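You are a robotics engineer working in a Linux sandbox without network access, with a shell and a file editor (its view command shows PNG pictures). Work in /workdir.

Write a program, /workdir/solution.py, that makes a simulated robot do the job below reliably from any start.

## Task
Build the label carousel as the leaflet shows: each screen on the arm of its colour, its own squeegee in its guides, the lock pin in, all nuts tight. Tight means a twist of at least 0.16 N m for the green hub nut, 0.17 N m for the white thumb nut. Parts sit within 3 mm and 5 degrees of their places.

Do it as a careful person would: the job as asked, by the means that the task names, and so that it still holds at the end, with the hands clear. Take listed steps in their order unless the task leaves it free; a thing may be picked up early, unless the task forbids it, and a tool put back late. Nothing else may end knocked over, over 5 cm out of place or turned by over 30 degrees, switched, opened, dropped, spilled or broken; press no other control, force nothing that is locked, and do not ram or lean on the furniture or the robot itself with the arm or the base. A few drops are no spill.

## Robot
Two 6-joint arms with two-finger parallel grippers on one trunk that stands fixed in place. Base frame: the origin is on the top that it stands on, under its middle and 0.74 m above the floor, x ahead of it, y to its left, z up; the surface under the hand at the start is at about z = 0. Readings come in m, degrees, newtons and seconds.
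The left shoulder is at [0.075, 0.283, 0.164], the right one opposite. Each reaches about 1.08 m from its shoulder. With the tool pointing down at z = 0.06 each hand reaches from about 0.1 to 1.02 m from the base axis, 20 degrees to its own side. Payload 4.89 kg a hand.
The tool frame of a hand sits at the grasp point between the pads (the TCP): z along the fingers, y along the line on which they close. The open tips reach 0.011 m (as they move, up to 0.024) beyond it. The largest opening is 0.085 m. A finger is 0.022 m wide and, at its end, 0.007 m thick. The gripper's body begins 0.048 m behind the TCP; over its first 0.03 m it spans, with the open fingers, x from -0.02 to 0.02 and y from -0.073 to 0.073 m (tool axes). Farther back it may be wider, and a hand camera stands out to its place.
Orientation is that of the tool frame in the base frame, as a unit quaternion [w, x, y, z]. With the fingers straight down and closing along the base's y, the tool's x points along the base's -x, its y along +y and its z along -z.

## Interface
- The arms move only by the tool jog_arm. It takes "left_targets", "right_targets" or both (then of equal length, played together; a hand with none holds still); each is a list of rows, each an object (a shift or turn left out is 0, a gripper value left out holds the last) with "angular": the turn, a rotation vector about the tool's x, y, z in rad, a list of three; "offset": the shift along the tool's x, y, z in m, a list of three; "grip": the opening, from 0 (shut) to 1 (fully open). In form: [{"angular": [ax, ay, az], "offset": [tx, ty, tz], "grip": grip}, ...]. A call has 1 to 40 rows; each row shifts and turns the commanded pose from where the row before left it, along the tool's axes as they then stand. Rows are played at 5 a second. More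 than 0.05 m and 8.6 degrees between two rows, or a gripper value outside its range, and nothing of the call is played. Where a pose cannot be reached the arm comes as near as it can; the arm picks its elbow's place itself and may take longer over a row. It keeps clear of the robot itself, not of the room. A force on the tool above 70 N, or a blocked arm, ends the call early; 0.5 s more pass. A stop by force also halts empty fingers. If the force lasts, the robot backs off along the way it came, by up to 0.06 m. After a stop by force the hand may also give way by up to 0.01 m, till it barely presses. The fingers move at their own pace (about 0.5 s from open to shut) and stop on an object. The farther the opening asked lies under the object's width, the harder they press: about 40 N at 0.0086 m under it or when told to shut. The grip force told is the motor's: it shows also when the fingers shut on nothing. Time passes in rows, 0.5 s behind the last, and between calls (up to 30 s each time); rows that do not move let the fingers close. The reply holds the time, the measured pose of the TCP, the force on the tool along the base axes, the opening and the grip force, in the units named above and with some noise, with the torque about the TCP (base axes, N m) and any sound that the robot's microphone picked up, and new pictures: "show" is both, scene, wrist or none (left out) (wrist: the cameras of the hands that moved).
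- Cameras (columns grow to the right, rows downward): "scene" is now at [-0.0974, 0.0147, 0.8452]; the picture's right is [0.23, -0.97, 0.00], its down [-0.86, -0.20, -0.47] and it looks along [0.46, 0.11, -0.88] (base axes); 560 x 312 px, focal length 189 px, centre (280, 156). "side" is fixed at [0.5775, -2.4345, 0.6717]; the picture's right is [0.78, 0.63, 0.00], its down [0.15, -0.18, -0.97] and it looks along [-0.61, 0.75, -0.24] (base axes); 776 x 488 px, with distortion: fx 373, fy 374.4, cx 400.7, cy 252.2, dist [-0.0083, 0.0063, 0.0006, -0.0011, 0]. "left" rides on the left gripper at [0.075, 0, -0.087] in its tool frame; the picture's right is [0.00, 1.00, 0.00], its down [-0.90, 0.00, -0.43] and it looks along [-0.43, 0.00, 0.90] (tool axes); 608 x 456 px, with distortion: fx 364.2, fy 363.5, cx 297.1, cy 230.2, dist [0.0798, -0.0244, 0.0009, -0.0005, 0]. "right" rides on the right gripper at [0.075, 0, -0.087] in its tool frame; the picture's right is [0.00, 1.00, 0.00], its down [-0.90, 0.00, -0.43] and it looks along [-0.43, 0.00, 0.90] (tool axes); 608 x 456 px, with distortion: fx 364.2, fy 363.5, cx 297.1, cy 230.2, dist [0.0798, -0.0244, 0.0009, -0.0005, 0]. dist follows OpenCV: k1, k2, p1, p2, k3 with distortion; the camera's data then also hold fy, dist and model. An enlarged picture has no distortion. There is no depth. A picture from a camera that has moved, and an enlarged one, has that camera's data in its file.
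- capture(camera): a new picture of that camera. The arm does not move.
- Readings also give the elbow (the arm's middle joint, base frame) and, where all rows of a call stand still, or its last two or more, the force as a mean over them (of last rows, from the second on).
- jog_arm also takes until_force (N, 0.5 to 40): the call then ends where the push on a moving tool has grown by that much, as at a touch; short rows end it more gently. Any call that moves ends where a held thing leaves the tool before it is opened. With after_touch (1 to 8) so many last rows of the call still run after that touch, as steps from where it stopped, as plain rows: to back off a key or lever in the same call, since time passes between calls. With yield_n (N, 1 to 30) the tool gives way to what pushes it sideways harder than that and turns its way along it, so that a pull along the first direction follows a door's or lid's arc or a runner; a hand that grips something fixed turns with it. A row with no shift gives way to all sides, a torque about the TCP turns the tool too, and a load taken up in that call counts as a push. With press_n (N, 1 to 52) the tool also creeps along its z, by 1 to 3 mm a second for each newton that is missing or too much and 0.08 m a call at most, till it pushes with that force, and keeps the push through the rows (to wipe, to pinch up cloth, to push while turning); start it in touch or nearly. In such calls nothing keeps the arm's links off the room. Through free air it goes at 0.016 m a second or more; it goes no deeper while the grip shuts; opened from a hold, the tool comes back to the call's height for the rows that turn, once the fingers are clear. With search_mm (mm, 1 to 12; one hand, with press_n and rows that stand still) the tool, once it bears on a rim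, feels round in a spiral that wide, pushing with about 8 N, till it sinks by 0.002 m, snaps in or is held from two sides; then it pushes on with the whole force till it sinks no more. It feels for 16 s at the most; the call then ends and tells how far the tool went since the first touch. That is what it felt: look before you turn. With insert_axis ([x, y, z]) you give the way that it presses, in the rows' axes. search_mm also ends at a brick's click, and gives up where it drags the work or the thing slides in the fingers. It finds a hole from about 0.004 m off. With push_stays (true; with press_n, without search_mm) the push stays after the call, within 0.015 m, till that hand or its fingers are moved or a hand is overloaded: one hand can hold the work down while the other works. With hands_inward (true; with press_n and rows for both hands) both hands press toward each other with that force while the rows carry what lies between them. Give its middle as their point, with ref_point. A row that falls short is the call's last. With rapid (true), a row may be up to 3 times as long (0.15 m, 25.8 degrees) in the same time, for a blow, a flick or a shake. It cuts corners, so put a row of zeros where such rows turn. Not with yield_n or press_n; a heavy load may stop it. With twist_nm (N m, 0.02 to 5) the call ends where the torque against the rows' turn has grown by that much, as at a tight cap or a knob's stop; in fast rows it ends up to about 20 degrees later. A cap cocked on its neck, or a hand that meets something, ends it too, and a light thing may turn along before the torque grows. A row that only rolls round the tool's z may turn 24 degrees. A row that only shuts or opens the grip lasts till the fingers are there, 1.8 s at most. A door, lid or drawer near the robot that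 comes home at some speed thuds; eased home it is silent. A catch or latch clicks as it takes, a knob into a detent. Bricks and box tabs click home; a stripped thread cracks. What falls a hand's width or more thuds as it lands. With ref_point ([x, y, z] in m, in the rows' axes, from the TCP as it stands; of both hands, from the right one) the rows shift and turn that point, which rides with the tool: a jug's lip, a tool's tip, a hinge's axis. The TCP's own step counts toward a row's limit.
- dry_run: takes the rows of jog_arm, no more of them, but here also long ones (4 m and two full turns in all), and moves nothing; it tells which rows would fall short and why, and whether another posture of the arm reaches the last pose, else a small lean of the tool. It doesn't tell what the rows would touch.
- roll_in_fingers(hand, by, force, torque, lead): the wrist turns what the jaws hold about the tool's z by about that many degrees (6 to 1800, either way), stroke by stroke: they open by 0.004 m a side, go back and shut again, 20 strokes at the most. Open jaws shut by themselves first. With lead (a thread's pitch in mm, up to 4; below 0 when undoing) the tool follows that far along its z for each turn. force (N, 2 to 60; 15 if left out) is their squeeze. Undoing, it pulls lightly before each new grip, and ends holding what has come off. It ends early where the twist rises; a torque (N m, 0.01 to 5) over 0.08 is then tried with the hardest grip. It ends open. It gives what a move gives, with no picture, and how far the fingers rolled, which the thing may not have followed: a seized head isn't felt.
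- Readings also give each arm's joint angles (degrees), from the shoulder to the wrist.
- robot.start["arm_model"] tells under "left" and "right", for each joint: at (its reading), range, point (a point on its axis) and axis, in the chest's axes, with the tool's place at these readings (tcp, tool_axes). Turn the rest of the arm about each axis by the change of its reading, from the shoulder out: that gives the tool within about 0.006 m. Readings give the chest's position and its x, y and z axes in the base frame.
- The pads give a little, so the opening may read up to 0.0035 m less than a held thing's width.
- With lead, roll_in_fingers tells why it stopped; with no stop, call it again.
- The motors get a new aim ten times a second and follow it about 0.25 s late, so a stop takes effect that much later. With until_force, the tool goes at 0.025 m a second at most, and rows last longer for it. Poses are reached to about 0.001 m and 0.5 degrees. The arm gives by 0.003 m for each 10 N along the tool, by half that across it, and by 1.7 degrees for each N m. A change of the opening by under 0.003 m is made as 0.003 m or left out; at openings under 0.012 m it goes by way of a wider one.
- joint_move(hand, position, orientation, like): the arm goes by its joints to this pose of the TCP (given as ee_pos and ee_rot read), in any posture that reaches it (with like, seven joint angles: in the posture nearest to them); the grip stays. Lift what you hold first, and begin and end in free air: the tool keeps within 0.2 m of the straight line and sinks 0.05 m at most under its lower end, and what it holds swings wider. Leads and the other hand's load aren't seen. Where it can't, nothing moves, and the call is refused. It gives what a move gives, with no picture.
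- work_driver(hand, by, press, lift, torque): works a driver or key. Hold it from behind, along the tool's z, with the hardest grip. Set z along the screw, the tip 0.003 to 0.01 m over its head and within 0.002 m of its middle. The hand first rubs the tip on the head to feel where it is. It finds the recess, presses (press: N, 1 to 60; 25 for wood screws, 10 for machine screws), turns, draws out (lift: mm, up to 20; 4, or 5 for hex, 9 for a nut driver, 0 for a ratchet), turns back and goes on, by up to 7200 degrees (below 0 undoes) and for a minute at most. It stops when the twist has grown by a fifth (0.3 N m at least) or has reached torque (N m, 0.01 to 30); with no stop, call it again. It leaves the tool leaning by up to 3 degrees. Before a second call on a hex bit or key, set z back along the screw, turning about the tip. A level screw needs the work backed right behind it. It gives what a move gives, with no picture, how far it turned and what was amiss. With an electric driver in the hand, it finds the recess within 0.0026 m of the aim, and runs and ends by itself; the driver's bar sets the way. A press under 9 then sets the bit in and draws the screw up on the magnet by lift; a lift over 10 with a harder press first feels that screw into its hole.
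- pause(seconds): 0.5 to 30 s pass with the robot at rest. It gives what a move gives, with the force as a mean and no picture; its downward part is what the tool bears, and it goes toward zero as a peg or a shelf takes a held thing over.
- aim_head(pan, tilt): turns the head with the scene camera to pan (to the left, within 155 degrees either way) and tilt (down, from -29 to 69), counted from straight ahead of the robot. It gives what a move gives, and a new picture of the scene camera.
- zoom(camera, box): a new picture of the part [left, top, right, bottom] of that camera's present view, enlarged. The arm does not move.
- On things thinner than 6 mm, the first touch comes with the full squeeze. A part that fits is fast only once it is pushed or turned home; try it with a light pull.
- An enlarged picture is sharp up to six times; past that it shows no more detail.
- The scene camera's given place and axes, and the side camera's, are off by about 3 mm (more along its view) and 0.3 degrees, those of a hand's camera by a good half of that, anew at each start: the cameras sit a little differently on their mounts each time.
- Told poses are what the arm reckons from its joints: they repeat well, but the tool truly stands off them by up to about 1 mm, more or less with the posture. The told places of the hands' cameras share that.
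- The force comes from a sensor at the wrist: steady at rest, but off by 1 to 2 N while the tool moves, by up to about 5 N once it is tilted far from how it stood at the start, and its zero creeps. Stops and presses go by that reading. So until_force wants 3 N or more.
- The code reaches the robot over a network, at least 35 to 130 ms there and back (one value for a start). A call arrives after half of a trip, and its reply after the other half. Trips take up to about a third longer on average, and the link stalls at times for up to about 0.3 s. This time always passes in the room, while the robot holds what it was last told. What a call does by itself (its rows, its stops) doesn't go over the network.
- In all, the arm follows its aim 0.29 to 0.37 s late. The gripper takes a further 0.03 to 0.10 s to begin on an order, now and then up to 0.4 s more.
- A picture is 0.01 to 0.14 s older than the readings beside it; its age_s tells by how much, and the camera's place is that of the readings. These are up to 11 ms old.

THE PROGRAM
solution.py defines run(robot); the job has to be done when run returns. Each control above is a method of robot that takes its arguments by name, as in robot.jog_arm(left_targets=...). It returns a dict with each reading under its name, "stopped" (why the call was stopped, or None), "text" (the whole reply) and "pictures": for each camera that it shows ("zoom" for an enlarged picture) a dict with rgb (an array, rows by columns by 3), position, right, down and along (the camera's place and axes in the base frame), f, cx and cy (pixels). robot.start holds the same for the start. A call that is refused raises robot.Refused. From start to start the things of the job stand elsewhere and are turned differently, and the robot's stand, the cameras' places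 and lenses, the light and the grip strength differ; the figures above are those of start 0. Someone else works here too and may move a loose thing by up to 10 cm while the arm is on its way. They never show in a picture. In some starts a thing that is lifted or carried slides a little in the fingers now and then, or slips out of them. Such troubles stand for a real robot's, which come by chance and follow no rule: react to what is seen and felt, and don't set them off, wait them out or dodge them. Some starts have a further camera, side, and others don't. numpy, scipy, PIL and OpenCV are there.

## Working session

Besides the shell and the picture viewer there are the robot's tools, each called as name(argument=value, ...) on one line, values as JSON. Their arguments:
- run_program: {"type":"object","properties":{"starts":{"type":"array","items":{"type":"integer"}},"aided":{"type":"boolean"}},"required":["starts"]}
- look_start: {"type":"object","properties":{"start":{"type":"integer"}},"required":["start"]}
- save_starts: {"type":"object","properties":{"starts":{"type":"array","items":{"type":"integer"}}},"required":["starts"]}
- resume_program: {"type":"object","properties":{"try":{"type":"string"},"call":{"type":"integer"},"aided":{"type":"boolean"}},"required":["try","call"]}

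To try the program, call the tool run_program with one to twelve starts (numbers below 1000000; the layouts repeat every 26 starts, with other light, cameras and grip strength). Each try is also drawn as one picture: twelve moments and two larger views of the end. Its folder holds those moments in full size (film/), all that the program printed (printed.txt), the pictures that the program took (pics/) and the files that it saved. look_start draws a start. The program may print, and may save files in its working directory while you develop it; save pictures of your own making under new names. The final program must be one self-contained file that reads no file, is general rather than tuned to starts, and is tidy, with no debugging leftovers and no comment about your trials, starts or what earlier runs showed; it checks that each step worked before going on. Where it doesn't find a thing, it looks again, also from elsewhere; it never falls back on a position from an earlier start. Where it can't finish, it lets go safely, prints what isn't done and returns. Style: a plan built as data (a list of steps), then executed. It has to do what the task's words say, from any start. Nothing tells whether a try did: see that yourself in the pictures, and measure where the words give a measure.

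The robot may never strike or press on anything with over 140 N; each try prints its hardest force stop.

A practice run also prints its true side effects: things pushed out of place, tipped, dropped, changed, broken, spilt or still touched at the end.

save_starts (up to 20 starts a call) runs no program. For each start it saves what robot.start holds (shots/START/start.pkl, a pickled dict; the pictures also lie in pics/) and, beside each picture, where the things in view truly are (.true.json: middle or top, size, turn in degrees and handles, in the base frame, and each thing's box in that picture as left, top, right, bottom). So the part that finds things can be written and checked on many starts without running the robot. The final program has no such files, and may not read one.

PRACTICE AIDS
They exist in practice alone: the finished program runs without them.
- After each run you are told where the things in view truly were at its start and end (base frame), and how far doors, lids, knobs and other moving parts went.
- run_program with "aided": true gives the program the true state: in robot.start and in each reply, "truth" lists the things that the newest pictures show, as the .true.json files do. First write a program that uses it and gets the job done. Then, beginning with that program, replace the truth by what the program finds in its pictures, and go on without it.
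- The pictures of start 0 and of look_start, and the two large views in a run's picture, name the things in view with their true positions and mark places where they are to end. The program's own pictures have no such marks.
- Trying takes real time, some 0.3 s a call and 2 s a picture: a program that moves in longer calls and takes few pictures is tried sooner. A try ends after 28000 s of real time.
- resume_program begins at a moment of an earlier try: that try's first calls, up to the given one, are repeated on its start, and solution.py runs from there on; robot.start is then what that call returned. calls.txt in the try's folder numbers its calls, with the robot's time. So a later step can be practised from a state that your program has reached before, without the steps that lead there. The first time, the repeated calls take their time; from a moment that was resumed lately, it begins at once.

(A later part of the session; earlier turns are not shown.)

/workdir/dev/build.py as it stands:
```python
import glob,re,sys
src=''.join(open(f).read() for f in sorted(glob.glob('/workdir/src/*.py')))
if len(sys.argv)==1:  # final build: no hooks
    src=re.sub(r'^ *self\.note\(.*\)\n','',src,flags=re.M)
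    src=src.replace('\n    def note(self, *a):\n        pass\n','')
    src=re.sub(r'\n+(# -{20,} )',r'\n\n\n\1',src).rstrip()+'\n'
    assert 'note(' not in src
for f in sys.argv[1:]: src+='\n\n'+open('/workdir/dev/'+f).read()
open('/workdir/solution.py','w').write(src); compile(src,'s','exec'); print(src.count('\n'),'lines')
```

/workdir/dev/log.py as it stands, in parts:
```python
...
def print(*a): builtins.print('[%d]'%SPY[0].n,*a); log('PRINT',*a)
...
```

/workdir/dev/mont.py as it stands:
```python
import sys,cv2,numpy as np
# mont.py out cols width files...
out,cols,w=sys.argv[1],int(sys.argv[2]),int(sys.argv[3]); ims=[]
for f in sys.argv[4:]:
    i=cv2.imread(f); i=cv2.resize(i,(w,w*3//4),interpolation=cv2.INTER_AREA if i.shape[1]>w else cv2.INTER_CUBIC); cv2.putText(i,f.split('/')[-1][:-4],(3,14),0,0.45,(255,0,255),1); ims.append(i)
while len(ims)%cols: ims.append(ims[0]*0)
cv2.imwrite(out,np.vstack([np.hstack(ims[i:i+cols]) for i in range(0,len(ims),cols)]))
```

run_program(starts=[246,247,248,249,250,251,252,253,254,255,256,257])

```text
start 246: the program ran to its end; ended at 1628 s after 828 calls; force stops 0; side effects: none; picture: runs/059_start246/film.png
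truly, at the start (base frame, m): carousel base middle [0.339, 0.26, 0.047], turned -90.0 degrees; white platen middle [0.143, 0.068, 0.006], turned 59.0 degrees; brass bearing ring middle [0.635, -0.018, 0.004], turned 149.0 degrees; four-armed rotor middle [0.4, 0.498, 0.017], turned -90.0 degrees; white collar middle [0.442, 0.159, 0.004], turned -26.0 degrees; yellow screen middle [0.438, 0.075, 0.014], turned -91.0 degrees; small yellow squeegee middle [0.517, -0.019, 0.033], turned -90.0 degrees; red screen middle [0.238, 0.449, 0.014], turned 24.0 degrees; small red squeegee middle [0.449, -0.019, 0.033], turned -90.0 degrees; blue screen middle [0.528, 0.387, 0.014], turned 179.0 degrees; small blue squeegee middle [0.551, -0.019, 0.033], turned -90.0 degrees; black screen middle [0.275, 0.118, 0.014], turned 0.0 degrees; small black squeegee middle [0.483, -0.019, 0.033], turned -90.0 degrees; orange lock pin middle [0.487, 0.259, 0.007], turned -9.0 degrees; white thumb nut middle [0.55, 0.216, 0.008], turned -108.0 degrees; light switch rocker middle [0.25, 0.585, 0.453], turned to 7.0 degrees (shut -7.0, open 7.0)
truly, at the end (base frame, m): carousel base middle [0.339, 0.26, 0.047], turned -90.0 degrees; four-armed rotor middle [0.4, 0.26, 0.071], turned -90.0 degrees; white collar middle [0.4, 0.26, 0.078], turned -12.0 degrees; yellow screen middle [0.296, 0.261, 0.076], turned -91.0 degrees; small yellow squeegee middle [0.24, 0.261, 0.091], turned -91.0 degrees; red screen middle [0.398, 0.155, 0.076], turned -1.0 degrees; small red squeegee middle [0.397, 0.1, 0.091], turned -1.0 degrees; blue screen middle [0.504, 0.258, 0.076], turned 89.0 degrees; small blue squeegee middle [0.56, 0.257, 0.091], turned -91.0 degrees; black screen middle [0.401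, 0.364, 0.076], turned 179.0 degrees; small black squeegee middle [0.402, 0.419, 0.091], turned -1.0 degrees; orange lock pin middle [0.374, 0.234, 0.061], turned -108.0 degrees; green hub nut middle [0.4, 0.26, 0.09], turned -65.0 degrees; white thumb nut middle [0.399, 0.2, 0.085], turned -126.0 degrees; white thumb nut middle [0.34, 0.26, 0.085], turned -9.0 degrees; white thumb nut middle [0.4, 0.32, 0.085], turned -148.0 degrees
truly, parts that move: light switch rocker turns from -7 (shut) to 7 (open) degrees: 7 at the start, 7 to 7 on the way, 7 at the end

start 247: the program ran to its end; ended at 1614 s after 868 calls; force stops 0; side effects: none; picture: runs/059_start247/film.png
truly, at the start (base frame, m): carousel base middle [0.186, 0.257, 0.047], turned 90.0 degrees; white platen middle [0.335, 0.133, 0.006], turned 23.0 degrees; brass bearing ring middle [0.566, -0.061, 0.004], turned 169.0 degrees; four-armed rotor middle [0.348, 0.436, 0.017], turned -89.0 degrees; white collar middle [0.191, -0.156, 0.004], turned -111.0 degrees; yellow screen middle [0.475, 0.067, 0.014], turned 0.0 degrees; small yellow squeegee middle [0.467, -0.069, 0.033], turned -90.0 degrees; red screen middle [0.198, 0.423, 0.014], turned -172.0 degrees; small red squeegee middle [0.399, -0.069, 0.033], turned -90.0 degrees; blue screen middle [0.475, 0.353, 0.014], turned 180.0 degrees; small blue squeegee middle [0.501, -0.069, 0.033], turned -90.0 degrees; black screen middle [0.221, 0.058, 0.014], turned 0.0 degrees; small black squeegee middle [0.433, -0.069, 0.033], turned -90.0 degrees; orange lock pin middle [0.454, 0.209, 0.007], turned 132.0 degrees; green hub nut middle [0.165, -0.067, 0.008], turned -59.0 degrees; white thumb nut middle [0.304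, -0.019, 0.008], turned -119.0 degrees
truly, at the end (base frame, m): carousel base middle [0.26, 0.204, 0.047], turned 80.0 degrees; white platen middle [0.326, 0.193, 0.052], turned -100.0 degrees; brass bearing ring middle [0.2, 0.214, 0.05], turned -157.0 degrees; four-armed rotor middle [0.2, 0.215, 0.071], turned 80.0 degrees; yellow screen middle [0.302, 0.197, 0.076], turned 80.0 degrees; small yellow squeegee middle [0.357, 0.187, 0.091], turned -100.0 degrees; red screen middle [0.218, 0.317, 0.076], turned 170.0 degrees; small red squeegee middle [0.227, 0.372, 0.091], turned -10.0 degrees; blue screen middle [0.096, 0.232, 0.076], turned -100.0 degrees; small blue squeegee middle [0.042, 0.241, 0.091], turned -99.0 degrees; black screen middle [0.182, 0.112, 0.076], turned -9.0 degrees; small black squeegee middle [0.175, 0.056, 0.091], turned -9.0 degrees; orange lock pin middle [0.229, 0.235, 0.061], turned 32.0 degrees; green hub nut middle [0.2, 0.214, 0.09], turned -18.0 degrees; white thumb nut middle [0.21, 0.274, 0.085], turned -123.0 degrees; white thumb nut middle [0.189, 0.156, 0.085], turned 22.0 degrees
[113] set up base: the base is not where it was
[795] slide on red squeegee (red screen): the red screen is not where it was

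start 248: the program ran to its end; ended at 1605 s after 818 calls; force stops 0; side effects: none; picture: runs/059_start248/film.png
truly, at the start (base frame, m): carousel base middle [0.259, 0.233, 0.047], turned -93.0 degrees; white platen middle [0.309, 0.04, 0.006], turned 58.0 degrees; brass bearing ring middle [0.538, -0.145, 0.004], turned -25.0 degrees; four-armed rotor middle [0.35, 0.448, 0.017], turned -90.0 degrees; white collar middle [0.203, 0.111, 0.004], turned -169.0 degrees; yellow screen middle [0.477, 0.075, 0.014], turned -2.0 degrees; small yellow squeegee middle [0.467, -0.069, 0.033], turned -90.0 degrees; red screen middle [0.04, 0.258, 0.014], turned -82.0 degrees; small red squeegee middle [0.399, -0.069, 0.033], turned -90.0 degrees; blue screen middle [0.476, 0.402, 0.014], turned 179.0 degrees; small blue squeegee middle [0.501, -0.069, 0.033], turned -90.0 degrees; black screen middle [0.15, 0.029, 0.014], turned 85.0 degrees; small black squeegee middle [0.433, -0.069, 0.033], turned -90.0 degrees; green hub nut middle [0.229, -0.21, 0.008], turned -116.0 degrees; white thumb nut middle [0.09, -0.148, 0.008], turned 105.0 degrees; white thumb nut middle [0.221, -0.071, 0.008], turned 25.0 degrees
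truly, at the end (base frame, m): carousel base middle [0.259, 0.232, 0.047], turned -93.0 degrees; white platen middle [0.193, 0.236, 0.052], turned 87.0 degrees; four-armed rotor middle [0.32, 0.229, 0.071], turned -93.0 degrees; yellow screen middle [0.217, 0.235, 0.076], turned -93.0 degrees; small yellow squeegee middle [0.161, 0.238, 0.091], turned -93.0 degrees; red screen middle [0.313, 0.125, 0.076], turned -4.0 degrees; small red squeegee middle [0.31, 0.07, 0.091], turned -4.0 degrees; blue screen middle [0.424, 0.223, 0.076], turned 87.0 degrees; small blue squeegee middle [0.48, 0.221, 0.091], turned -93.0 degrees; black screen middle [0.327, 0.333, 0.076], turned 176.0 degrees; small black squeegee middle [0.331, 0.388, 0.091], turned -4.0 degrees; orange lock pin middle [0.293, 0.205, 0.062], turned -134.0 degrees; green hub nut middle [0.32, 0.229, 0.09], turned -99.0 degrees; white thumb nut middle [0.324, 0.289, 0.085], turned 74.0 degrees; white thumb nut middle [0.317, 0.169, 0.085], turned 21.0 degrees; white thumb nut middle [0.261, 0.233, 0.085], turned 131.0 degrees

start 249: the program ran to its end; ended at 1602 s after 809 calls; force stops 0; side effects: none; picture: runs/059_start249/film.png
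truly, at the start (base frame, m): carousel base middle [0.339, 0.36, 0.047], turned -90.0 degrees; white platen middle [0.165, 0.494, 0.006], turned 12.0 degrees; brass bearing ring middle [0.124, 0.099, 0.004], turned 103.0 degrees; four-armed rotor middle [0.4, 0.598, 0.017], turned -90.0 degrees; yellow screen middle [0.454, 0.223, 0.014], turned 79.0 degrees; small yellow squeegee middle [0.517, 0.081, 0.033], turned -90.0 degrees; red screen middle [0.269, 0.504, 0.014], turned 179.0 degrees; small red squeegee middle [0.449, 0.081, 0.033], turned -90.0 degrees; blue screen middle [0.521, 0.422, 0.014], turned 177.0 degrees; small blue squeegee middle [0.551, 0.081, 0.033], turned -90.0 degrees; black screen middle [0.285, 0.217, 0.014], turned 2.0 degrees; small black squeegee middle [0.483, 0.081, 0.033], turned -90.0 degrees; orange lock pin middle [0.523, 0.637, 0.007], turned -9.0 degrees; green hub nut middle [0.696, 0.092, 0.008], turned -76.0 degrees; white thumb nut middle [0.164, 0.019, 0.008], turned 147.0 degrees; exposure tube middle [0.415, 0.01, 0.02], turned -90.0 degrees
truly, at the end (base frame, m): carousel base middle [0.339, 0.36, 0.047], turned -90.0 degrees; white platen middle [0.272, 0.36, 0.052], turned -90.0 degrees; four-armed rotor middle [0.4, 0.36, 0.071], turned -91.0 degrees; yellow screen middle [0.296, 0.36, 0.076], turned -90.0 degrees; small yellow squeegee middle [0.241, 0.36, 0.091], turned -90.0 degrees; red screen middle [0.4, 0.256, 0.076], turned -1.0 degrees; small red squeegee middle [0.4, 0.2, 0.091], turned 179.0 degrees; blue screen middle [0.504, 0.358, 0.076], turned 89.0 degrees; small blue squeegee middle [0.56, 0.357, 0.091], turned -91.0 degrees; black screen middle [0.4, 0.464, 0.076], turned 180.0 degrees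; small black squeegee middle [0.4, 0.52, 0.091], turned 0.0 degrees; orange lock pin middle [0.374, 0.334, 0.061], turned -108.0 degrees; green hub nut middle [0.4, 0.36, 0.09], turned -67.0 degrees; white thumb nut middle [0.46, 0.359, 0.085], turned -88.0 degrees; white thumb nut middle [0.4, 0.3, 0.085], turned 171.0 degrees; white thumb nut middle [0.34, 0.36, 0.085], turned 122.0 degrees

start 250: the program ran to its end; ended at 1570 s after 782 calls; force stops 0; side effects: none; picture: runs/059_start250/film.png
truly, at the start (base frame, m): carousel base middle [0.345, 0.318, 0.047], turned -92.0 degrees; white platen middle [0.407, 0.197, 0.006], turned -84.0 degrees; brass bearing ring middle [0.377, 0.067, 0.004], turned -89.0 degrees; four-armed rotor middle [0.4, 0.548, 0.017], turned -90.0 degrees; white collar middle [0.532, 0.294, 0.004], turned 94.0 degrees; yellow screen middle [0.525, 0.181, 0.014], turned 7.0 degrees; small yellow squeegee middle [0.517, 0.031, 0.033], turned -90.0 degrees; red screen middle [0.24, 0.539, 0.014], turned -25.0 degrees; small red squeegee middle [0.449, 0.031, 0.033], turned -90.0 degrees; blue screen middle [0.534, 0.438, 0.014], turned 179.0 degrees; small blue squeegee middle [0.551, 0.031, 0.033], turned -90.0 degrees; black screen middle [0.288, 0.167, 0.014], turned 1.0 degrees; small black squeegee middle [0.483, 0.031, 0.033], turned -90.0 degrees; green hub nut middle [0.53, -0.045, 0.008], turned -12.0 degrees; white thumb nut middle [0.639, 0.046, 0.008], turned -101.0 degrees; white thumb nut middle [0.609, -0.05, 0.008], turned 110.0 degrees
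truly, at the end (base frame, m): carousel base middle [0.345, 0.318, 0.047], turned -92.0 degrees; white platen middle [0.278, 0.321, 0.052], turned -92.0 degrees; four-armed rotor middle [0.406, 0.316, 0.071], turned -93.0 degrees; white collar middle [0.406, 0.316, 0.078], turned 91.0 degrees; yellow screen middle [0.302, 0.321, 0.076], turned -93.0 degrees; small yellow squeegee middle [0.246, 0.325, 0.091], turned -93.0 degrees; red screen middle [0.4, 0.212, 0.076], turned -3.0 degrees; small red squeegee middle [0.397, 0.156, 0.091], turned -3.0 degrees; blue screen middle [0.51, 0.311, 0.076], turned 87.0 degrees; small blue squeegee middle [0.565, 0.308, 0.091], turned -93.0 degrees; black screen middle [0.411, 0.42, 0.076], turned 177.0 degrees; small black squeegee middle [0.414, 0.475, 0.091], turned -3.0 degrees; orange lock pin middle [0.379, 0.291, 0.062], turned -135.0 degrees; green hub nut middle [0.406, 0.316, 0.09], turned 50.0 degrees; white thumb nut middle [0.466, 0.313, 0.085], turned -32.0 degrees; white thumb nut middle [0.403, 0.256, 0.085], turned 149.0 degrees
[379] screw on thumb nut (yellow screen): the left arm did not get where it was sent (stopped in row 6 (left hand): the held thing left the tool; the commanded pose is now the measured one)
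[379] screw on thumb nut (yellow screen): the thumb nut is not in the fingers

start 251: the program ran to its end; ended at 1757 s after 889 calls; force stops 0; side effects: none; picture: runs/059_start251/film.png
truly, at the start (base frame, m): carousel base middle [0.289, 0.41, 0.047], turned -90.0 degrees; white platen middle [0.095, 0.302, 0.006], turned -63.0 degrees; brass bearing ring middle [0.08, 0.191, 0.004], turned -101.0 degrees; four-armed rotor middle [0.346, 0.64, 0.017], turned -87.0 degrees; white collar middle [0.531, 0.061, 0.004], turned -38.0 degrees; yellow screen middle [0.48, 0.308, 0.014], turned -2.0 degrees; small yellow squeegee middle [0.467, 0.131, 0.033], turned -90.0 degrees; red screen middle [0.083, 0.582, 0.014], turned -48.0 degrees; small red squeegee middle [0.399, 0.131, 0.033], turned -90.0 degrees; blue screen middle [0.478, 0.484, 0.014], turned -180.0 degrees; small blue squeegee middle [0.501, 0.131, 0.033], turned -90.0 degrees; black screen middle [0.235, 0.249, 0.014], turned 11.0 degrees; small black squeegee middle [0.433, 0.131, 0.033], turned -90.0 degrees; orange lock pin middle [0.401, 0.52, 0.007], turned 71.0 degrees; green hub nut middle [0.201, 0.011, 0.008], turned -56.0 degrees; white thumb nut middle [0.334, 0.129, 0.008], turned 101.0 degrees
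truly, at the end (base frame, m): carousel base middle [0.289, 0.41, 0.047], turned -90.0 degrees; white platen middle [0.222, 0.41, 0.052], turned -90.0 degrees; four-armed rotor middle [0.35, 0.409, 0.071], turned -90.0 degrees; yellow screen middle [0.246, 0.411, 0.076], turned -91.0 degrees; small yellow squeegee middle [0.19, 0.411, 0.091], turned 89.0 degrees; red screen middle [0.349, 0.305, 0.076], turned -1.0 degrees; small red squeegee middle [0.348, 0.25, 0.091], turned -1.0 degrees; blue screen middle [0.454, 0.409, 0.076], turned 90.0 degrees; small blue squeegee middle [0.51, 0.409, 0.091], turned -90.0 degrees; black screen middle [0.351, 0.513, 0.076], turned 180.0 degrees; small black squeegee middle [0.352, 0.569, 0.091], turned 0.0 degrees; orange lock pin middle [0.324, 0.384, 0.061], turned -98.0 degrees; green hub nut middle [0.35, 0.41, 0.09], turned 35.0 degrees; white thumb nut middle [0.29, 0.41, 0.085], turned 117.0 degrees; white thumb nut middle [0.41, 0.409, 0.085], turned 90.0 degrees; white thumb nut middle [0.35, 0.349, 0.085], turned -81.0 degrees

start 252: the program ran to its end; ended at 1737 s after 903 calls; force stops 0; side effects: none; picture: runs/059_start252/film.png
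truly, at the start (base frame, m): carousel base middle [0.306, 0.572, 0.047], turned -87.0 degrees; white platen middle [0.384, 0.431, 0.006], turned -59.0 degrees; brass bearing ring middle [0.653, 0.349, 0.004], turned -37.0 degrees; four-armed rotor middle [0.4, 0.798, 0.017], turned -90.0 degrees; white collar middle [0.107, 0.3, 0.004], turned 86.0 degrees; yellow screen middle [0.505, 0.474, 0.014], turned 2.0 degrees; small yellow squeegee middle [0.517, 0.281, 0.033], turned -90.0 degrees; red screen middle [0.178, 0.766, 0.014], turned -126.0 degrees; small red squeegee middle [0.449, 0.281, 0.033], turned -90.0 degrees; blue screen middle [0.525, 0.703, 0.014], turned 180.0 degrees; small blue squeegee middle [0.551, 0.281, 0.033], turned -90.0 degrees; black screen middle [0.272, 0.405, 0.014], turned 0.0 degrees; small black squeegee middle [0.483, 0.281, 0.033], turned -90.0 degrees; orange lock pin middle [0.132, 0.56, 0.007], turned 158.0 degrees; green hub nut middle [0.618, 0.228, 0.008], turned 150.0 degrees; white thumb nut middle [0.149, 0.357, 0.008], turned -120.0 degrees
truly, at the end (base frame, m): carousel base middle [0.306, 0.572, 0.047], turned -87.0 degrees; white platen middle [0.239, 0.568, 0.052], turned -87.0 degrees; four-armed rotor middle [0.367, 0.575, 0.071], turned -87.0 degrees; yellow screen middle [0.263, 0.569, 0.076], turned -87.0 degrees; small yellow squeegee middle [0.208, 0.565, 0.091], turned -86.0 degrees; red screen middle [0.374, 0.471, 0.076], turned 4.0 degrees; small red squeegee middle [0.377, 0.415, 0.091], turned 3.0 degrees; blue screen middle [0.471, 0.581, 0.076], turned 93.0 degrees; small blue squeegee middle [0.526, 0.584, 0.091], turned -87.0 degrees; black screen middle [0.362, 0.679, 0.076], turned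 -177.0 degrees; small black squeegee middle [0.359, 0.735, 0.091], turned 3.0 degrees; orange lock pin middle [0.343, 0.548, 0.061], turned -110.0 degrees; green hub nut middle [0.367, 0.575, 0.09], turned -153.0 degrees; white thumb nut middle [0.427, 0.579, 0.085], turned 132.0 degrees; white thumb nut middle [0.364, 0.635, 0.085], turned 153.0 degrees; white thumb nut middle [0.37, 0.515, 0.085], turned -106.0 degrees

start 253: the program ran to its end; ended at 1758 s after 931 calls; force stops 0; side effects: none; picture: runs/059_start253/film.png
truly, at the start (base frame, m): carousel base middle [0.35, 0.585, 0.047], turned -98.0 degrees; white platen middle [0.137, 0.579, 0.006], turned -105.0 degrees; brass bearing ring middle [0.629, 0.309, 0.004], turned 152.0 degrees; four-armed rotor middle [0.4, 0.798, 0.017], turned -90.0 degrees; white collar middle [0.537, 0.127, 0.004], turned 16.0 degrees; yellow screen middle [0.525, 0.417, 0.014], turned 0.0 degrees; small yellow squeegee middle [0.517, 0.281, 0.033], turned -90.0 degrees; red screen middle [0.155, 0.713, 0.014], turned 5.0 degrees; small red squeegee middle [0.449, 0.281, 0.033], turned -90.0 degrees; blue screen middle [0.525, 0.703, 0.014], turned 180.0 degrees; small blue squeegee middle [0.551, 0.281, 0.033], turned -90.0 degrees; black screen middle [0.3, 0.381, 0.014], turned -81.0 degrees; small black squeegee middle [0.483, 0.281, 0.033], turned -90.0 degrees; orange lock pin middle [0.391, 0.476, 0.007], turned 83.0 degrees; green hub nut middle [0.172, 0.233, 0.008], turned 160.0 degrees; white thumb nut middle [0.419, 0.435, 0.008], turned -110.0 degrees
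truly, at the end (base frame, m): carousel base middle [0.35, 0.584, 0.047], turned -98.0 degrees; white platen middle [0.283, 0.594, 0.052], turned 82.0 degrees; four-armed rotor middle [0.41, 0.575, 0.071], turned -99.0 degrees; yellow screen middle [0.307, 0.591, 0.076], turned -99.0 degrees; small yellow squeegee middle [0.252, 0.6, 0.091], turned -100.0 degrees; red screen middle [0.395, 0.472, 0.076], turned -9.0 degrees; small red squeegee middle [0.386, 0.417, 0.091], turned -9.0 degrees; blue screen middle [0.513, 0.559, 0.076], turned 80.0 degrees; small blue squeegee middle [0.568, 0.549, 0.091], turned -100.0 degrees; black screen middle [0.424, 0.678, 0.076], turned 173.0 degrees; small black squeegee middle [0.431, 0.733, 0.091], turned -8.0 degrees; orange lock pin middle [0.381, 0.554, 0.061], turned 26.0 degrees; green hub nut middle [0.41, 0.575, 0.09], turned -159.0 degrees; white thumb nut middle [0.401, 0.516, 0.085], turned -49.0 degrees; white thumb nut middle [0.47, 0.566, 0.085], turned 143.0 degrees; white thumb nut middle [0.419, 0.634, 0.085], turned 150.0 degrees
[400] slide on red screen (rotor): the right arm did not get where it was sent (stopped in row 6 (right hand): the held thing left the tool; the commanded pose is now the measured one)
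[400] slide on red screen (rotor): the black screen is not in the fingers

start 254: the program ran to its end; ended at 1631 s after 876 calls; force stops 0; side effects: none; picture: runs/059_start254/film.png
truly, at the start (base frame, m): carousel base middle [0.326, 0.376, 0.047], turned -89.0 degrees; white platen middle [0.357, 0.149, 0.006], turned -173.0 degrees; brass bearing ring middle [0.656, 0.067, 0.004], turned -17.0 degrees; four-armed rotor middle [0.396, 0.595, 0.017], turned -92.0 degrees; white collar middle [0.456, 0.229, 0.004], turned -173.0 degrees; yellow screen middle [0.539, 0.343, 0.014], turned 0.0 degrees; small yellow squeegee middle [0.517, 0.081, 0.033], turned -90.0 degrees; red screen middle [0.2, 0.551, 0.014], turned -44.0 degrees; small red squeegee middle [0.449, 0.081, 0.033], turned -90.0 degrees; blue screen middle [0.532, 0.51, 0.014], turned 176.0 degrees; small blue squeegee middle [0.551, 0.081, 0.033], turned -90.0 degrees; black screen middle [0.232, 0.225, 0.014], turned -13.0 degrees; small black squeegee middle [0.483, 0.081, 0.033], turned -90.0 degrees; orange lock pin middle [0.564, 0.191, 0.007], turned 70.0 degrees; white thumb nut middle [0.327, 0.228, 0.008], turned 18.0 degrees; white thumb nut middle [0.332, 0.067, 0.008], turned -120.0 degrees
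truly, at the end (base frame, m): carousel base middle [0.326, 0.376, 0.047], turned -89.0 degrees; white platen middle [0.259, 0.375, 0.052], turned 91.0 degrees; brass bearing ring middle [0.388, 0.378, 0.05], turned -58.0 degrees; four-armed rotor middle [0.387, 0.377, 0.071], turned -89.0 degrees; white collar middle [0.387, 0.377, 0.078], turned -148.0 degrees; yellow screen middle [0.283, 0.374, 0.076], turned -89.0 degrees; small yellow squeegee middle [0.227, 0.373, 0.091], turned -89.0 degrees; red screen middle [0.39, 0.273, 0.076], turned 2.0 degrees; small red squeegee middle [0.39, 0.218, 0.091], turned -178.0 degrees; blue screen middle [0.491, 0.379, 0.076], turned 90.0 degrees; small blue squeegee middle [0.547, 0.379, 0.091], turned -90.0 degrees; black screen middle [0.384, 0.482, 0.076], turned -179.0 degrees; small black squeegee middle [0.382, 0.537, 0.091], turned 1.0 degrees; orange lock pin middle [0.362, 0.352, 0.061], turned -130.0 degrees; green hub nut middle [0.387, 0.378, 0.09], turned -113.0 degrees; white thumb nut middle [0.447, 0.378, 0.085], turned -146.0 degrees

start 255: the program ran to its end; ended at 1550 s after 819 calls; force stops 0; side effects: none; picture: runs/059_start255/film.png
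truly, at the start (base frame, m): carousel base middle [0.317, 0.464, 0.047], turned -92.0 degrees; white platen middle [0.339, 0.326, 0.006], turned -114.0 degrees; brass bearing ring middle [0.544, 0.476, 0.004], turned -51.0 degrees; four-armed rotor middle [0.4, 0.698, 0.017], turned -90.0 degrees; white collar middle [0.076, 0.233, 0.004], turned -110.0 degrees; yellow screen middle [0.525, 0.317, 0.014], turned 0.0 degrees; small yellow squeegee middle [0.517, 0.181, 0.033], turned -90.0 degrees; red screen middle [0.177, 0.644, 0.014], turned 141.0 degrees; small red squeegee middle [0.449, 0.181, 0.033], turned -90.0 degrees; blue screen middle [0.529, 0.593, 0.014], turned -180.0 degrees; small blue squeegee middle [0.551, 0.181, 0.033], turned -90.0 degrees; black screen middle [0.188, 0.289, 0.014], turned -88.0 degrees; small black squeegee middle [0.483, 0.181, 0.033], turned -90.0 degrees; orange lock pin middle [0.487, 0.422, 0.007], turned 48.0 degrees; green hub nut middle [0.667, 0.188, 0.008], turned -45.0 degrees; white thumb nut middle [0.54, 0.085, 0.008], turned 47.0 degrees
truly, at the end (base frame, m): carousel base middle [0.317, 0.464, 0.047], turned -92.0 degrees; white platen middle [0.25, 0.466, 0.052], turned -92.0 degrees; brass bearing ring middle [0.378, 0.463, 0.05], turned -43.0 degrees; four-armed rotor middle [0.378, 0.462, 0.071], turned -92.0 degrees; yellow screen middle [0.274, 0.466, 0.076], turned -92.0 degrees; small yellow squeegee middle [0.219, 0.469, 0.091], turned -93.0 degrees; red screen middle [0.375, 0.358, 0.076], turned -3.0 degrees; small red squeegee middle [0.373, 0.303, 0.091], turned -2.0 degrees; blue screen middle [0.482, 0.459, 0.076], turned 88.0 degrees; small blue squeegee middle [0.538, 0.457, 0.091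], turned -92.0 degrees; black screen middle [0.382, 0.567, 0.076], turned 178.0 degrees; small black squeegee middle [0.383, 0.622, 0.091], turned -1.0 degrees; orange lock pin middle [0.352, 0.438, 0.062], turned -114.0 degrees; green hub nut middle [0.378, 0.463, 0.09], turned -66.0 degrees; white thumb nut middle [0.38, 0.522, 0.085], turned 140.0 degrees; white thumb nut middle [0.318, 0.464, 0.085], turned 90.0 degrees

start 256: the program ran to its end; ended at 1667 s after 875 calls; force stops 0; side effects: none; picture: runs/059_start256/film.png
truly, at the start (base frame, m): carousel base middle [0.308, 0.267, 0.047], turned -94.0 degrees; white platen middle [0.395, 0.097, 0.006], turned 102.0 degrees; brass bearing ring middle [0.164, 0.091, 0.004], turned 168.0 degrees; four-armed rotor middle [0.4, 0.498, 0.017], turned -90.0 degrees; yellow screen middle [0.53, 0.13, 0.014], turned -1.0 degrees; small yellow squeegee middle [0.517, -0.019, 0.033], turned -90.0 degrees; red screen middle [0.229, 0.458, 0.014], turned 156.0 degrees; small red squeegee middle [0.449, -0.019, 0.033], turned -90.0 degrees; blue screen middle [0.525, 0.403, 0.014], turned 180.0 degrees; small blue squeegee middle [0.551, -0.019, 0.033], turned -90.0 degrees; black screen middle [0.275, 0.117, 0.014], turned 0.0 degrees; small black squeegee middle [0.483, -0.019, 0.033], turned -90.0 degrees; orange lock pin middle [0.531, 0.301, 0.007], turned 76.0 degrees; green hub nut middle [0.322, -0.012, 0.008], turned -99.0 degrees; exposure tube middle [0.415, -0.09, 0.02], turned -90.0 degrees; exposure tube middle [0.415, -0.128, 0.02], turned -90.0 degrees
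truly, at the end (base frame, m): carousel base middle [0.308, 0.266, 0.047], turned -94.0 degrees; white platen middle [0.241, 0.27, 0.052], turned 86.0 degrees; four-armed rotor middle [0.368, 0.263, 0.071], turned -94.0 degrees; yellow screen middle [0.265, 0.269, 0.076], turned -94.0 degrees; small yellow squeegee middle [0.209, 0.273, 0.091], turned -94.0 degrees; red screen middle [0.362, 0.159, 0.076], turned -3.0 degrees; small red squeegee middle [0.359, 0.103, 0.091], turned -3.0 degrees; blue screen middle [0.472, 0.255, 0.076], turned 86.0 degrees; small blue squeegee middle [0.528, 0.251, 0.091], turned -94.0 degrees; black screen middle [0.375, 0.367, 0.076], turned 176.0 degrees; small black squeegee middle [0.378, 0.422, 0.091], turned -4.0 degrees; orange lock pin middle [0.342, 0.239, 0.061], turned -114.0 degrees; green hub nut middle [0.369, 0.262, 0.09], turned -78.0 degrees; white thumb nut middle [0.372, 0.323, 0.085], turned 94.0 degrees; white thumb nut middle [0.365, 0.203, 0.085], turned 158.0 degrees; white thumb nut middle [0.309, 0.267, 0.085], turned -90.0 degrees
[77] slide on bearing ring (base): the bearing ring is not in the fingers
[394] slide on blue screen (rotor): the left arm did not get where it was sent (stopped in row 7 (left hand): the held thing left the tool; the commanded pose is now the measured one)
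[394] slide on blue screen (rotor): the blue screen is not in the fingers

start 257: the program ran to its end; ended at 1312 s after 684 calls; force stops 0; side effects: none; picture: runs/059_start257/film.png
truly, at the start (base frame, m): carousel base middle [0.339, 0.26, 0.047], turned -90.0 degrees; white platen middle [0.407, 0.136, 0.006], turned -81.0 degrees; brass bearing ring middle [0.634, -0.02, 0.004], turned -12.0 degrees; four-armed rotor middle [0.225, 0.482, 0.017], turned -161.0 degrees; white collar middle [0.216, -0.123, 0.004], turned 98.0 degrees; yellow screen middle [0.527, 0.169, 0.014], turned -10.0 degrees; small yellow squeegee middle [0.517, -0.019, 0.033], turned -90.0 degrees; red screen middle [0.118, 0.26, 0.014], turned 10.0 degrees; small red squeegee middle [0.449, -0.019, 0.033], turned -90.0 degrees; blue screen middle [0.499, 0.482, 0.014], turned -144.0 degrees; small blue squeegee middle [0.551, -0.019, 0.033], turned -90.0 degrees; black screen middle [0.285, 0.091, 0.014], turned 5.0 degrees; small black squeegee middle [0.483, -0.019, 0.033], turned -90.0 degrees; orange lock pin middle [0.499, 0.305, 0.007], turned 72.0 degrees; green hub nut middle [0.149, -0.088, 0.008], turned 6.0 degrees; white thumb nut middle [0.257, -0.033, 0.008], turned 5.0 degrees
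truly, at the end (base frame, m): carousel base middle [0.339, 0.26, 0.047], turned -90.0 degrees; white platen middle [0.272, 0.26, 0.052], turned -90.0 degrees; four-armed rotor middle [0.4, 0.26, 0.071], turned -90.0 degrees; yellow screen middle [0.296, 0.259, 0.076], turned -90.0 degrees; small yellow squeegee middle [0.241, 0.26, 0.091], turned -90.0 degrees; red screen middle [0.4, 0.156, 0.076], turned -1.0 degrees; small red squeegee middle [0.399, 0.1, 0.091], turned -1.0 degrees; blue screen middle [0.504, 0.261, 0.076], turned 90.0 degrees; small blue squeegee middle [0.56, 0.261, 0.091], turned -90.0 degrees; black screen middle [0.4, 0.364, 0.076], turned -180.0 degrees; small black squeegee middle [0.4, 0.42, 0.091], turned 0.0 degrees; orange lock pin middle [0.374, 0.234, 0.061], turned -143.0 degrees; green hub nut middle [0.4, 0.26, 0.09], turned 59.0 degrees; white thumb nut middle [0.4, 0.2, 0.085], turned 18.0 degrees; white thumb nut middle [0.34, 0.26, 0.085], turned 11.0 degrees; white thumb nut middle [0.4, 0.32, 0.085], turned -72.0 degrees
```

```bash
cd /workdir && python dev/build.py && cmp solution.py dev/final_058.py && echo "restored final"
echo "--- leaning / thuds / other"; grep -h -o -E "leant on[^|]*|heard: [a-z ,]*|crack[^|]*" runs/059*/log.txt | sort | uniq -c; grep -c -E "leant on" runs/059*/log.txt | tr '\n' ' '; echo; grep -E "thud" runs/059*/log.txt | cut -c1-220 | head
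echo "--- rolls"; grep -h "roll_in_fingers" runs/059*/log.txt | sed -E 's/^\[[^]]*\] +> //; s/[0-9]+(\.[0-9]+)?/N/g' | cut -c1-330 | sort | uniq -c | sort -rn | head
grep -h "roll_in_fingers" runs/059_start257/log.txt | cut -c1-330
echo "--- other remarks"; grep -h "     >" runs/059*/log.txt | grep -v -E "roll_in|touch$|dry_run" | sed -E 's/^\[[^]]*\] +> //; s/-?[0-9]+(\.[0-9]+)?/N/g' | cut -c1-220 | sort | uniq -c | sort -rn | head -20
files=""; for s in $(seq 246 257); do files="$files $(ls runs/059_start$s/pics/*.png | sort -V | tail -1)"; done; python dev/mont.py /tmp/ends59.png 4 400 $files
```

```text
2689 lines
restored final
--- leaning / thuds / other
     12 heard: snap
runs/059_start246/log.txt:0 runs/059_start247/log.txt:0 runs/059_start248/log.txt:0 runs/059_start249/log.txt:0 runs/059_start250/log.txt:0 runs/059_start251/log.txt:0 runs/059_start252/log.txt:0 runs/059_start253/log.txt:0 runs/059_start254/log.txt:0 runs/059_start255/log.txt:0 runs/059_start256/log.txt:0 runs/059_start257/log.txt:0 
--- rolls
     50 roll_in_fingers {'hand': 'left', 'by': N, 'lead': N, 'torque': N} fingers rolled: N | strokes: N | stopped: the twist at the wrist rose to the torque asked for
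     32 roll_in_fingers {'hand': 'right', 'by': N, 'lead': N, 'torque': N} fingers rolled: N | strokes: N | stopped: the twist at the wrist rose to the torque asked for
      5 roll_in_fingers {'hand': 'left', 'by': N, 'lead': N, 'torque': N} fingers rolled: N | strokes: N
      2 roll_in_fingers {'hand': 'right', 'by': N, 'lead': N, 'torque': N} fingers rolled: N | strokes: N
[252 t437 c33]      > roll_in_fingers {'hand': 'right', 'by': 720, 'lead': 1.25, 'torque': 0.24} fingers rolled: 251.0 | strokes: 4 | stopped: the twist at the wrist rose to the torque asked for
[398 t718 c38]      > roll_in_fingers {'hand': 'left', 'by': 720, 'lead': 1.0, 'torque': 0.25} fingers rolled: 586.0 | strokes: 6 | stopped: the twist at the wrist rose to the torque asked for
[449 t856 c39]      > roll_in_fingers {'hand': 'left', 'by': 720, 'lead': 1.0, 'torque': 0.25} fingers rolled: 529.0 | strokes: 6 | stopped: the twist at the wrist rose to the torque asked for
[502 t992 c40]      > roll_in_fingers {'hand': 'right', 'by': 720, 'lead': 1.0, 'torque': 0.25} fingers rolled: 350.0 | strokes: 5 | stopped: the twist at the wrist rose to the torque asked for
[574 t1154 c42]      > roll_in_fingers {'hand': 'right', 'by': 720, 'lead': 1.0, 'torque': 0.25} fingers rolled: 433.0 | strokes: 5 | stopped: the twist at the wrist rose to the torque asked for
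--- other remarks
     12 jog_arm {'press_n': N} heard: snap
      2 jog_arm {} stopped in row N (left hand): the held thing left the tool; the commanded pose is now the measured one
      1 jog_arm {} stopped in row N (right hand): the held thing left the tool; the commanded pose is now the measured one
      1 jog_arm {'press_n': N, 'search_mm': N} the right tool went since the first touch: [N, N, N] | stopped in row N (right hand): it sank and bears again, or is held from two sides; the commanded pose is now the measured one
```

View /tmp/ends59.png

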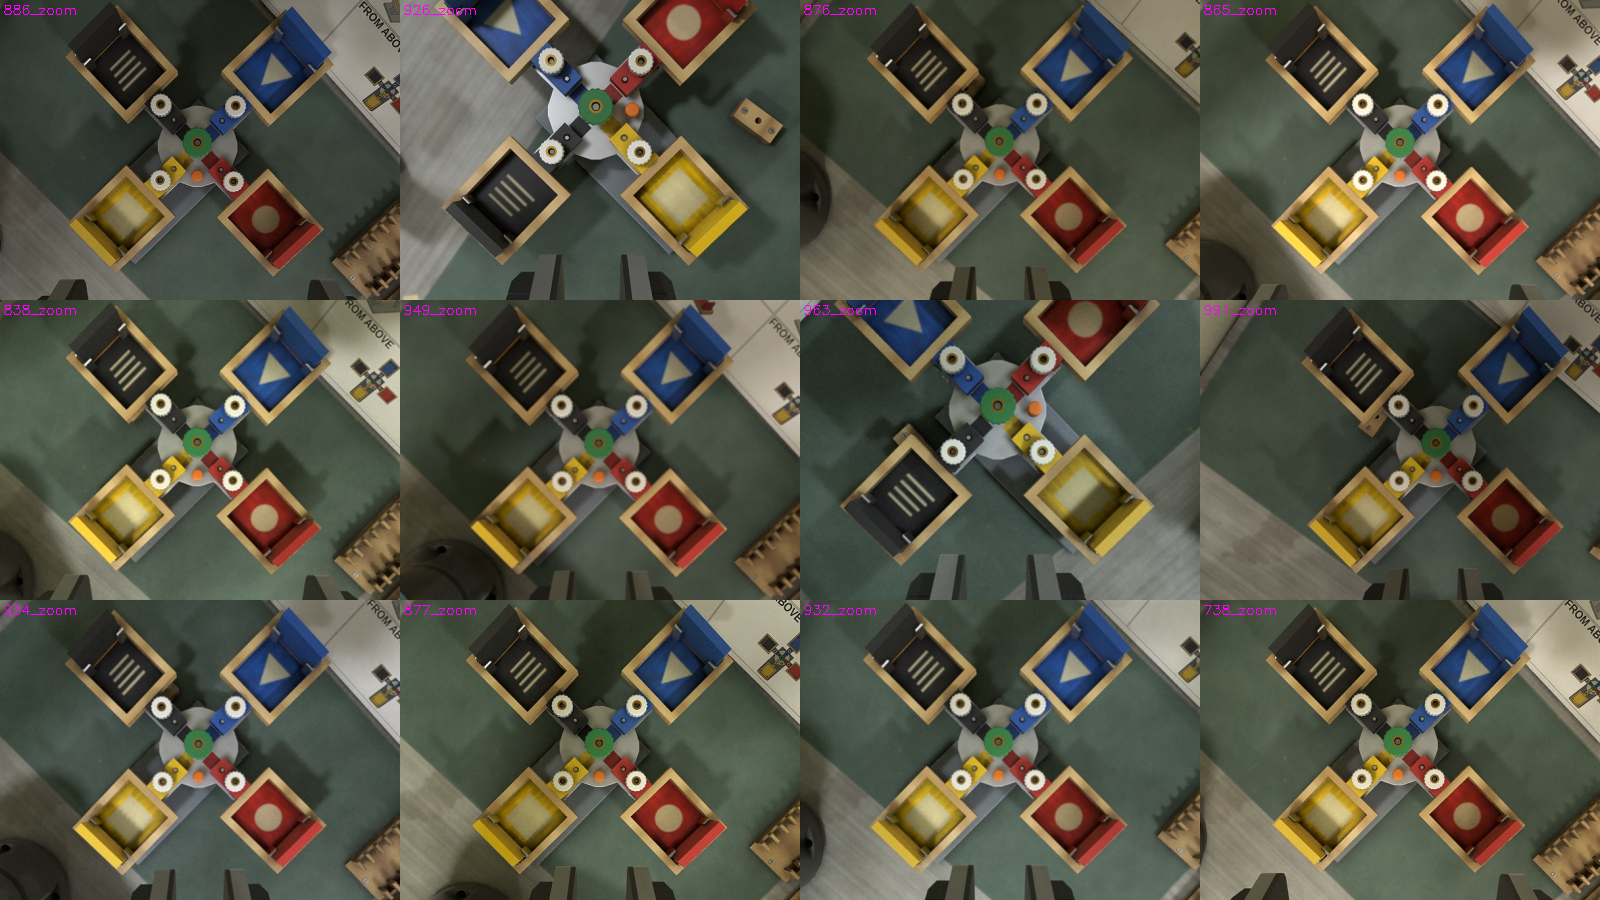

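```bash
cd /workdir && python - <<'EOF'
import re
s=open('dev/meas.py').read()
new='''D={
246:[(339,260,-90),(272,260,-90),(400,260,-90),(296,261,-91),(240,261,-91),(398,155,-1),(397,100,-1),(504,258,89),(560,257,-91),(401,364,179),(402,419,-1)],
247:[(260,204,80),(326,193,-100),(200,215,80),(302,197,80),(357,187,-100),(218,317,170),(227,372,-10),(96,232,-100),(42,241,-99),(182,112,-9),(175,56,-9)],
248:[(259,232,-93),(193,236,87),(320,229,-93),(217,235,-93),(161,238,-93),(313,125,-4),(310,70,-4),(424,223,87),(480,221,-93),(327,333,176),(331,388,-4)],
249:[(339,360,-90),(272,360,-90),(400,360,-91),(296,360,-90),(241,360,-90),(400,256,-1),(400,200,179),(504,358,89),(560,357,-91),(400,464,180),(400,520,0)],
250:[(345,318,-92),(278,321,-92),(406,316,-93),(302,321,-93),(246,325,-93),(400,212,-3),(397,156,-3),(510,311,87),(565,308,-93),(411,420,177),(414,475,-3)],
251:[(289,410,-90),(222,410,-90),(350,409,-90),(246,411,-91),(190,411,89),(349,305,-1),(348,250,-1),(454,409,90),(510,409,-90),(351,513,180),(352,569,0)],
252:[(306,572,-87),(239,568,-87),(367,575,-87),(263,569,-87),(208,565,-86),(374,471,4),(377,415,3),(471,581,93),(526,584,-87),(362,679,-177),(359,735,3)],
253:[(350,584,-98),(283,594,82),(410,575,-99),(307,591,-99),(252,600,-100),(395,472,-9),(386,417,-9),(513,559,80),(568,549,-100),(424,678,173),(431,733,-8)],
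254:[(326,376,-89),(259,375,91),(387,377,-89),(283,374,-89),(227,373,-89),(390,273,2),(390,218,-178),(491,379,90),(547,379,-90),(384,482,-179),(382,537,1)],
255:[(317,464,-92),(250,466,-92),(378,462,-92),(274,466,-92),(219,469,-93),(375,358,-3),(373,303,-2),(482,459,88),(538,457,-92),(382,567,178),(383,622,-1)],
256:[(308,266,-94),(241,270,86),(368,263,-94),(265,269,-94),(209,273,-94),(362,159,-3),(359,103,-3),(472,255,86),(528,251,-94),(375,367,176),(378,422,-4)],
257:[(339,260,-90),(272,260,-90),(400,260,-90),(296,259,-90),(241,260,-90),(400,156,-1),(399,100,-1),(504,261,90),(560,261,-90),(400,364,-180),(400,420,0)],
}
'''
s2=re.sub(r'D=\{.*?\n\}\n',new,s,flags=re.S)+'''
    own=[abs(z[4+2*k]-z[3+2*k]-55.7*np.exp(1j*np.radians(d[3+2*k][2]-90))) for k in range(4)]
    print('     squeegee from its place on its own screen',np.round(own,1))
'''
open('dev/meas59.py','w').write(s2)
EOF
python dev/meas59.py; for s in $(seq 246 257); do echo -n "$s: "; grep -h -E "SKEW|centre" runs/059_start$s/log.txt | sed -E 's/^\[[^]]*\] //; s/SKEW (...)[a-z]* screen/\1/; s/(\.[0-9]{2})[0-9]+/\1/' | tr '\n' ';'; echo; done
```

```text
246 worst 3.0 mm worst turn 1 [0.  0.  1.1 1.  2.1 3.  2.1 3.  1.1 2.4]
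     squeegee from its place on its own screen [1.  0.7 0.3 0.7]
247 worst 2.7 mm worst turn 1 [0.5 0.5 1.  0.8 0.5 0.6 1.1 1.1 0.5 2.7]
     squeegee from its place on its own screen [0.4 0.7 1.1 2. ]
248 worst 2.4 mm worst turn 1 [1.  0.4 1.6 1.3 1.4 1.8 0.3 1.2 1.3 2.4]
     squeegee from its place on its own screen [0.4 1.  1.  0.6]
249 worst 3.0 mm worst turn 1 [0.  0.  0.5 1.3 0.5 0.3 2.1 3.  0.5 0.3]
     squeegee from its place on its own screen [0.7 1.  0.3 0.3]
250 worst 3.1 mm worst turn 1 [0.4 0.4 1.4 3.1 2.  2.8 0.7 1.8 1.  2. ]
     squeegee from its place on its own screen [1.1 0.4 0.6 0.6]
251 worst 1.1 mm worst turn 1 [0.5 0.5 0.8 0.4 0.2 1.1 0.6 0.8 1.  1.1]
     squeegee from its place on its own screen [1.  0.7 0.3 1. ]
252 worst 2.0 mm worst turn 1 [0.4 0.3 0.8 2.  1.4 1.4 0.3 1.  1.  0.9]
     squeegee from its place on its own screen [1.3 1.  0.6 0.4]
253 worst 3.1 mm worst turn 2 [0.7 0.3 0.6 1.3 0.4 0.8 0.9 2.4 1.8 3.1]
     squeegee from its place on its own screen [0.3 0.3 0.4 0.4]
254 worst 2.5 mm worst turn 1 [0.  0.  1.4 1.5 1.5 1.4 0.6 0.5 1.5 2.5]
     squeegee from its place on its own screen [0.3 2.1 0.3 1.2]
255 worst 2.3 mm worst turn 1 [0.1 0.1 0.8 2.3 0.5 1.1 0.5 0.2 0.9 0.3]
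     squeegee from its place on its own screen [1.2 1.1 0.3 1.2]
256 worst 1.7 mm worst turn 1 [0.2 1.1 0.5 0.9 1.1 0.7 1.5 1.7 0.5 0.7]
     squeegee from its place on its own screen [0.5 0.4 0.5 1. ]
257 worst 1.3 mm worst turn 1 [0.  0.  1.1 1.3 0.5 1.  1.1 1.  0.5 0.3]
     squeegee from its place on its own screen [1.2 0.3 0.3 0.3]
246: yel 1.68;yel 1.76;yel -0.37;red -2.01;red -1.97;red -0.39;blu -2.02;blu -1.99;blu -0.28;bla -0.68;centre 0.22;
247: yel -0.37;red -1.17;red -1.12;red -0.10;blu -1.25;blu -1.20;blu 0.42;bla -2.84;bla -2.78;bla 0.49;centre 1.71;centre 0.22;
248: yel 0.16;red -2.74;red -2.77;red -0.73;red -0.37;blu 0.12;bla -0.50;centre 1.04;centre 0.09;
249: yel 1.50;yel 1.57;yel 0.35;red 0.08;blu -0.60;bla 0.53;centre 0.35;
250: yel -0.58;red -2.43;red -2.45;red -0.30;blu -0.26;bla -1.60;bla -1.52;bla 0.19;centre 0.49;
251: yel -0.78;red -2.57;red -2.56;red -0.46;blu -2.77;blu -2.75;blu -0.11;bla -1.34;bla -1.25;bla -0.27;centre 0.92;centre 0.24;
252: yel 0.32;red 0.33;blu -1.34;blu -1.34;blu 0.08;bla -2.82;bla -2.88;bla 1.03;bla -0.14;centre 0.82;centre 0.07;
253: yel -0.79;red -2.13;red -2.08;red 0.11;blu -1.00;bla 1.06;centre 1.11;centre -0.09;
254: yel 1.27;yel 1.33;yel 0.40;red 0.53;blu -0.06;bla 1.12;bla 1.18;bla 0.31;centre 0.88;centre -0.07;
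255: yel -0.71;red -0.94;blu -1.43;blu -1.43;blu -0.52;bla -1.64;bla -1.54;bla 0.17;centre 1.60;centre -0.00;
256: yel 1.27;yel 1.35;yel -0.20;red 0.43;blu -2.04;blu -1.94;blu 0.08;bla 0.31;centre -1.21;centre -0.12;
257: yel 0.23;red -0.72;blu 0.28;bla -0.08;centre -0.26;
```

```bash
cd /workdir && cat dev/o.py | head -50; ls runs/059_start246/*.pkl | sort -V | tail -3
```

```text
# offline helpers
exec(open('/workdir/dev/t6.py').read().rsplit("\nif __name__",1)[0])
def getjob(f):
    n=int(f.split('start')[1].split('/')[0]); job=Job(Fake(n%26),PLAN); load_state(job,'/workdir/runs/'+f); job.part('base').step=PLAN[1]; return job
runs/059_start246/v817.pkl
runs/059_start246/v823.pkl
runs/059_start246/v826.pkl
```

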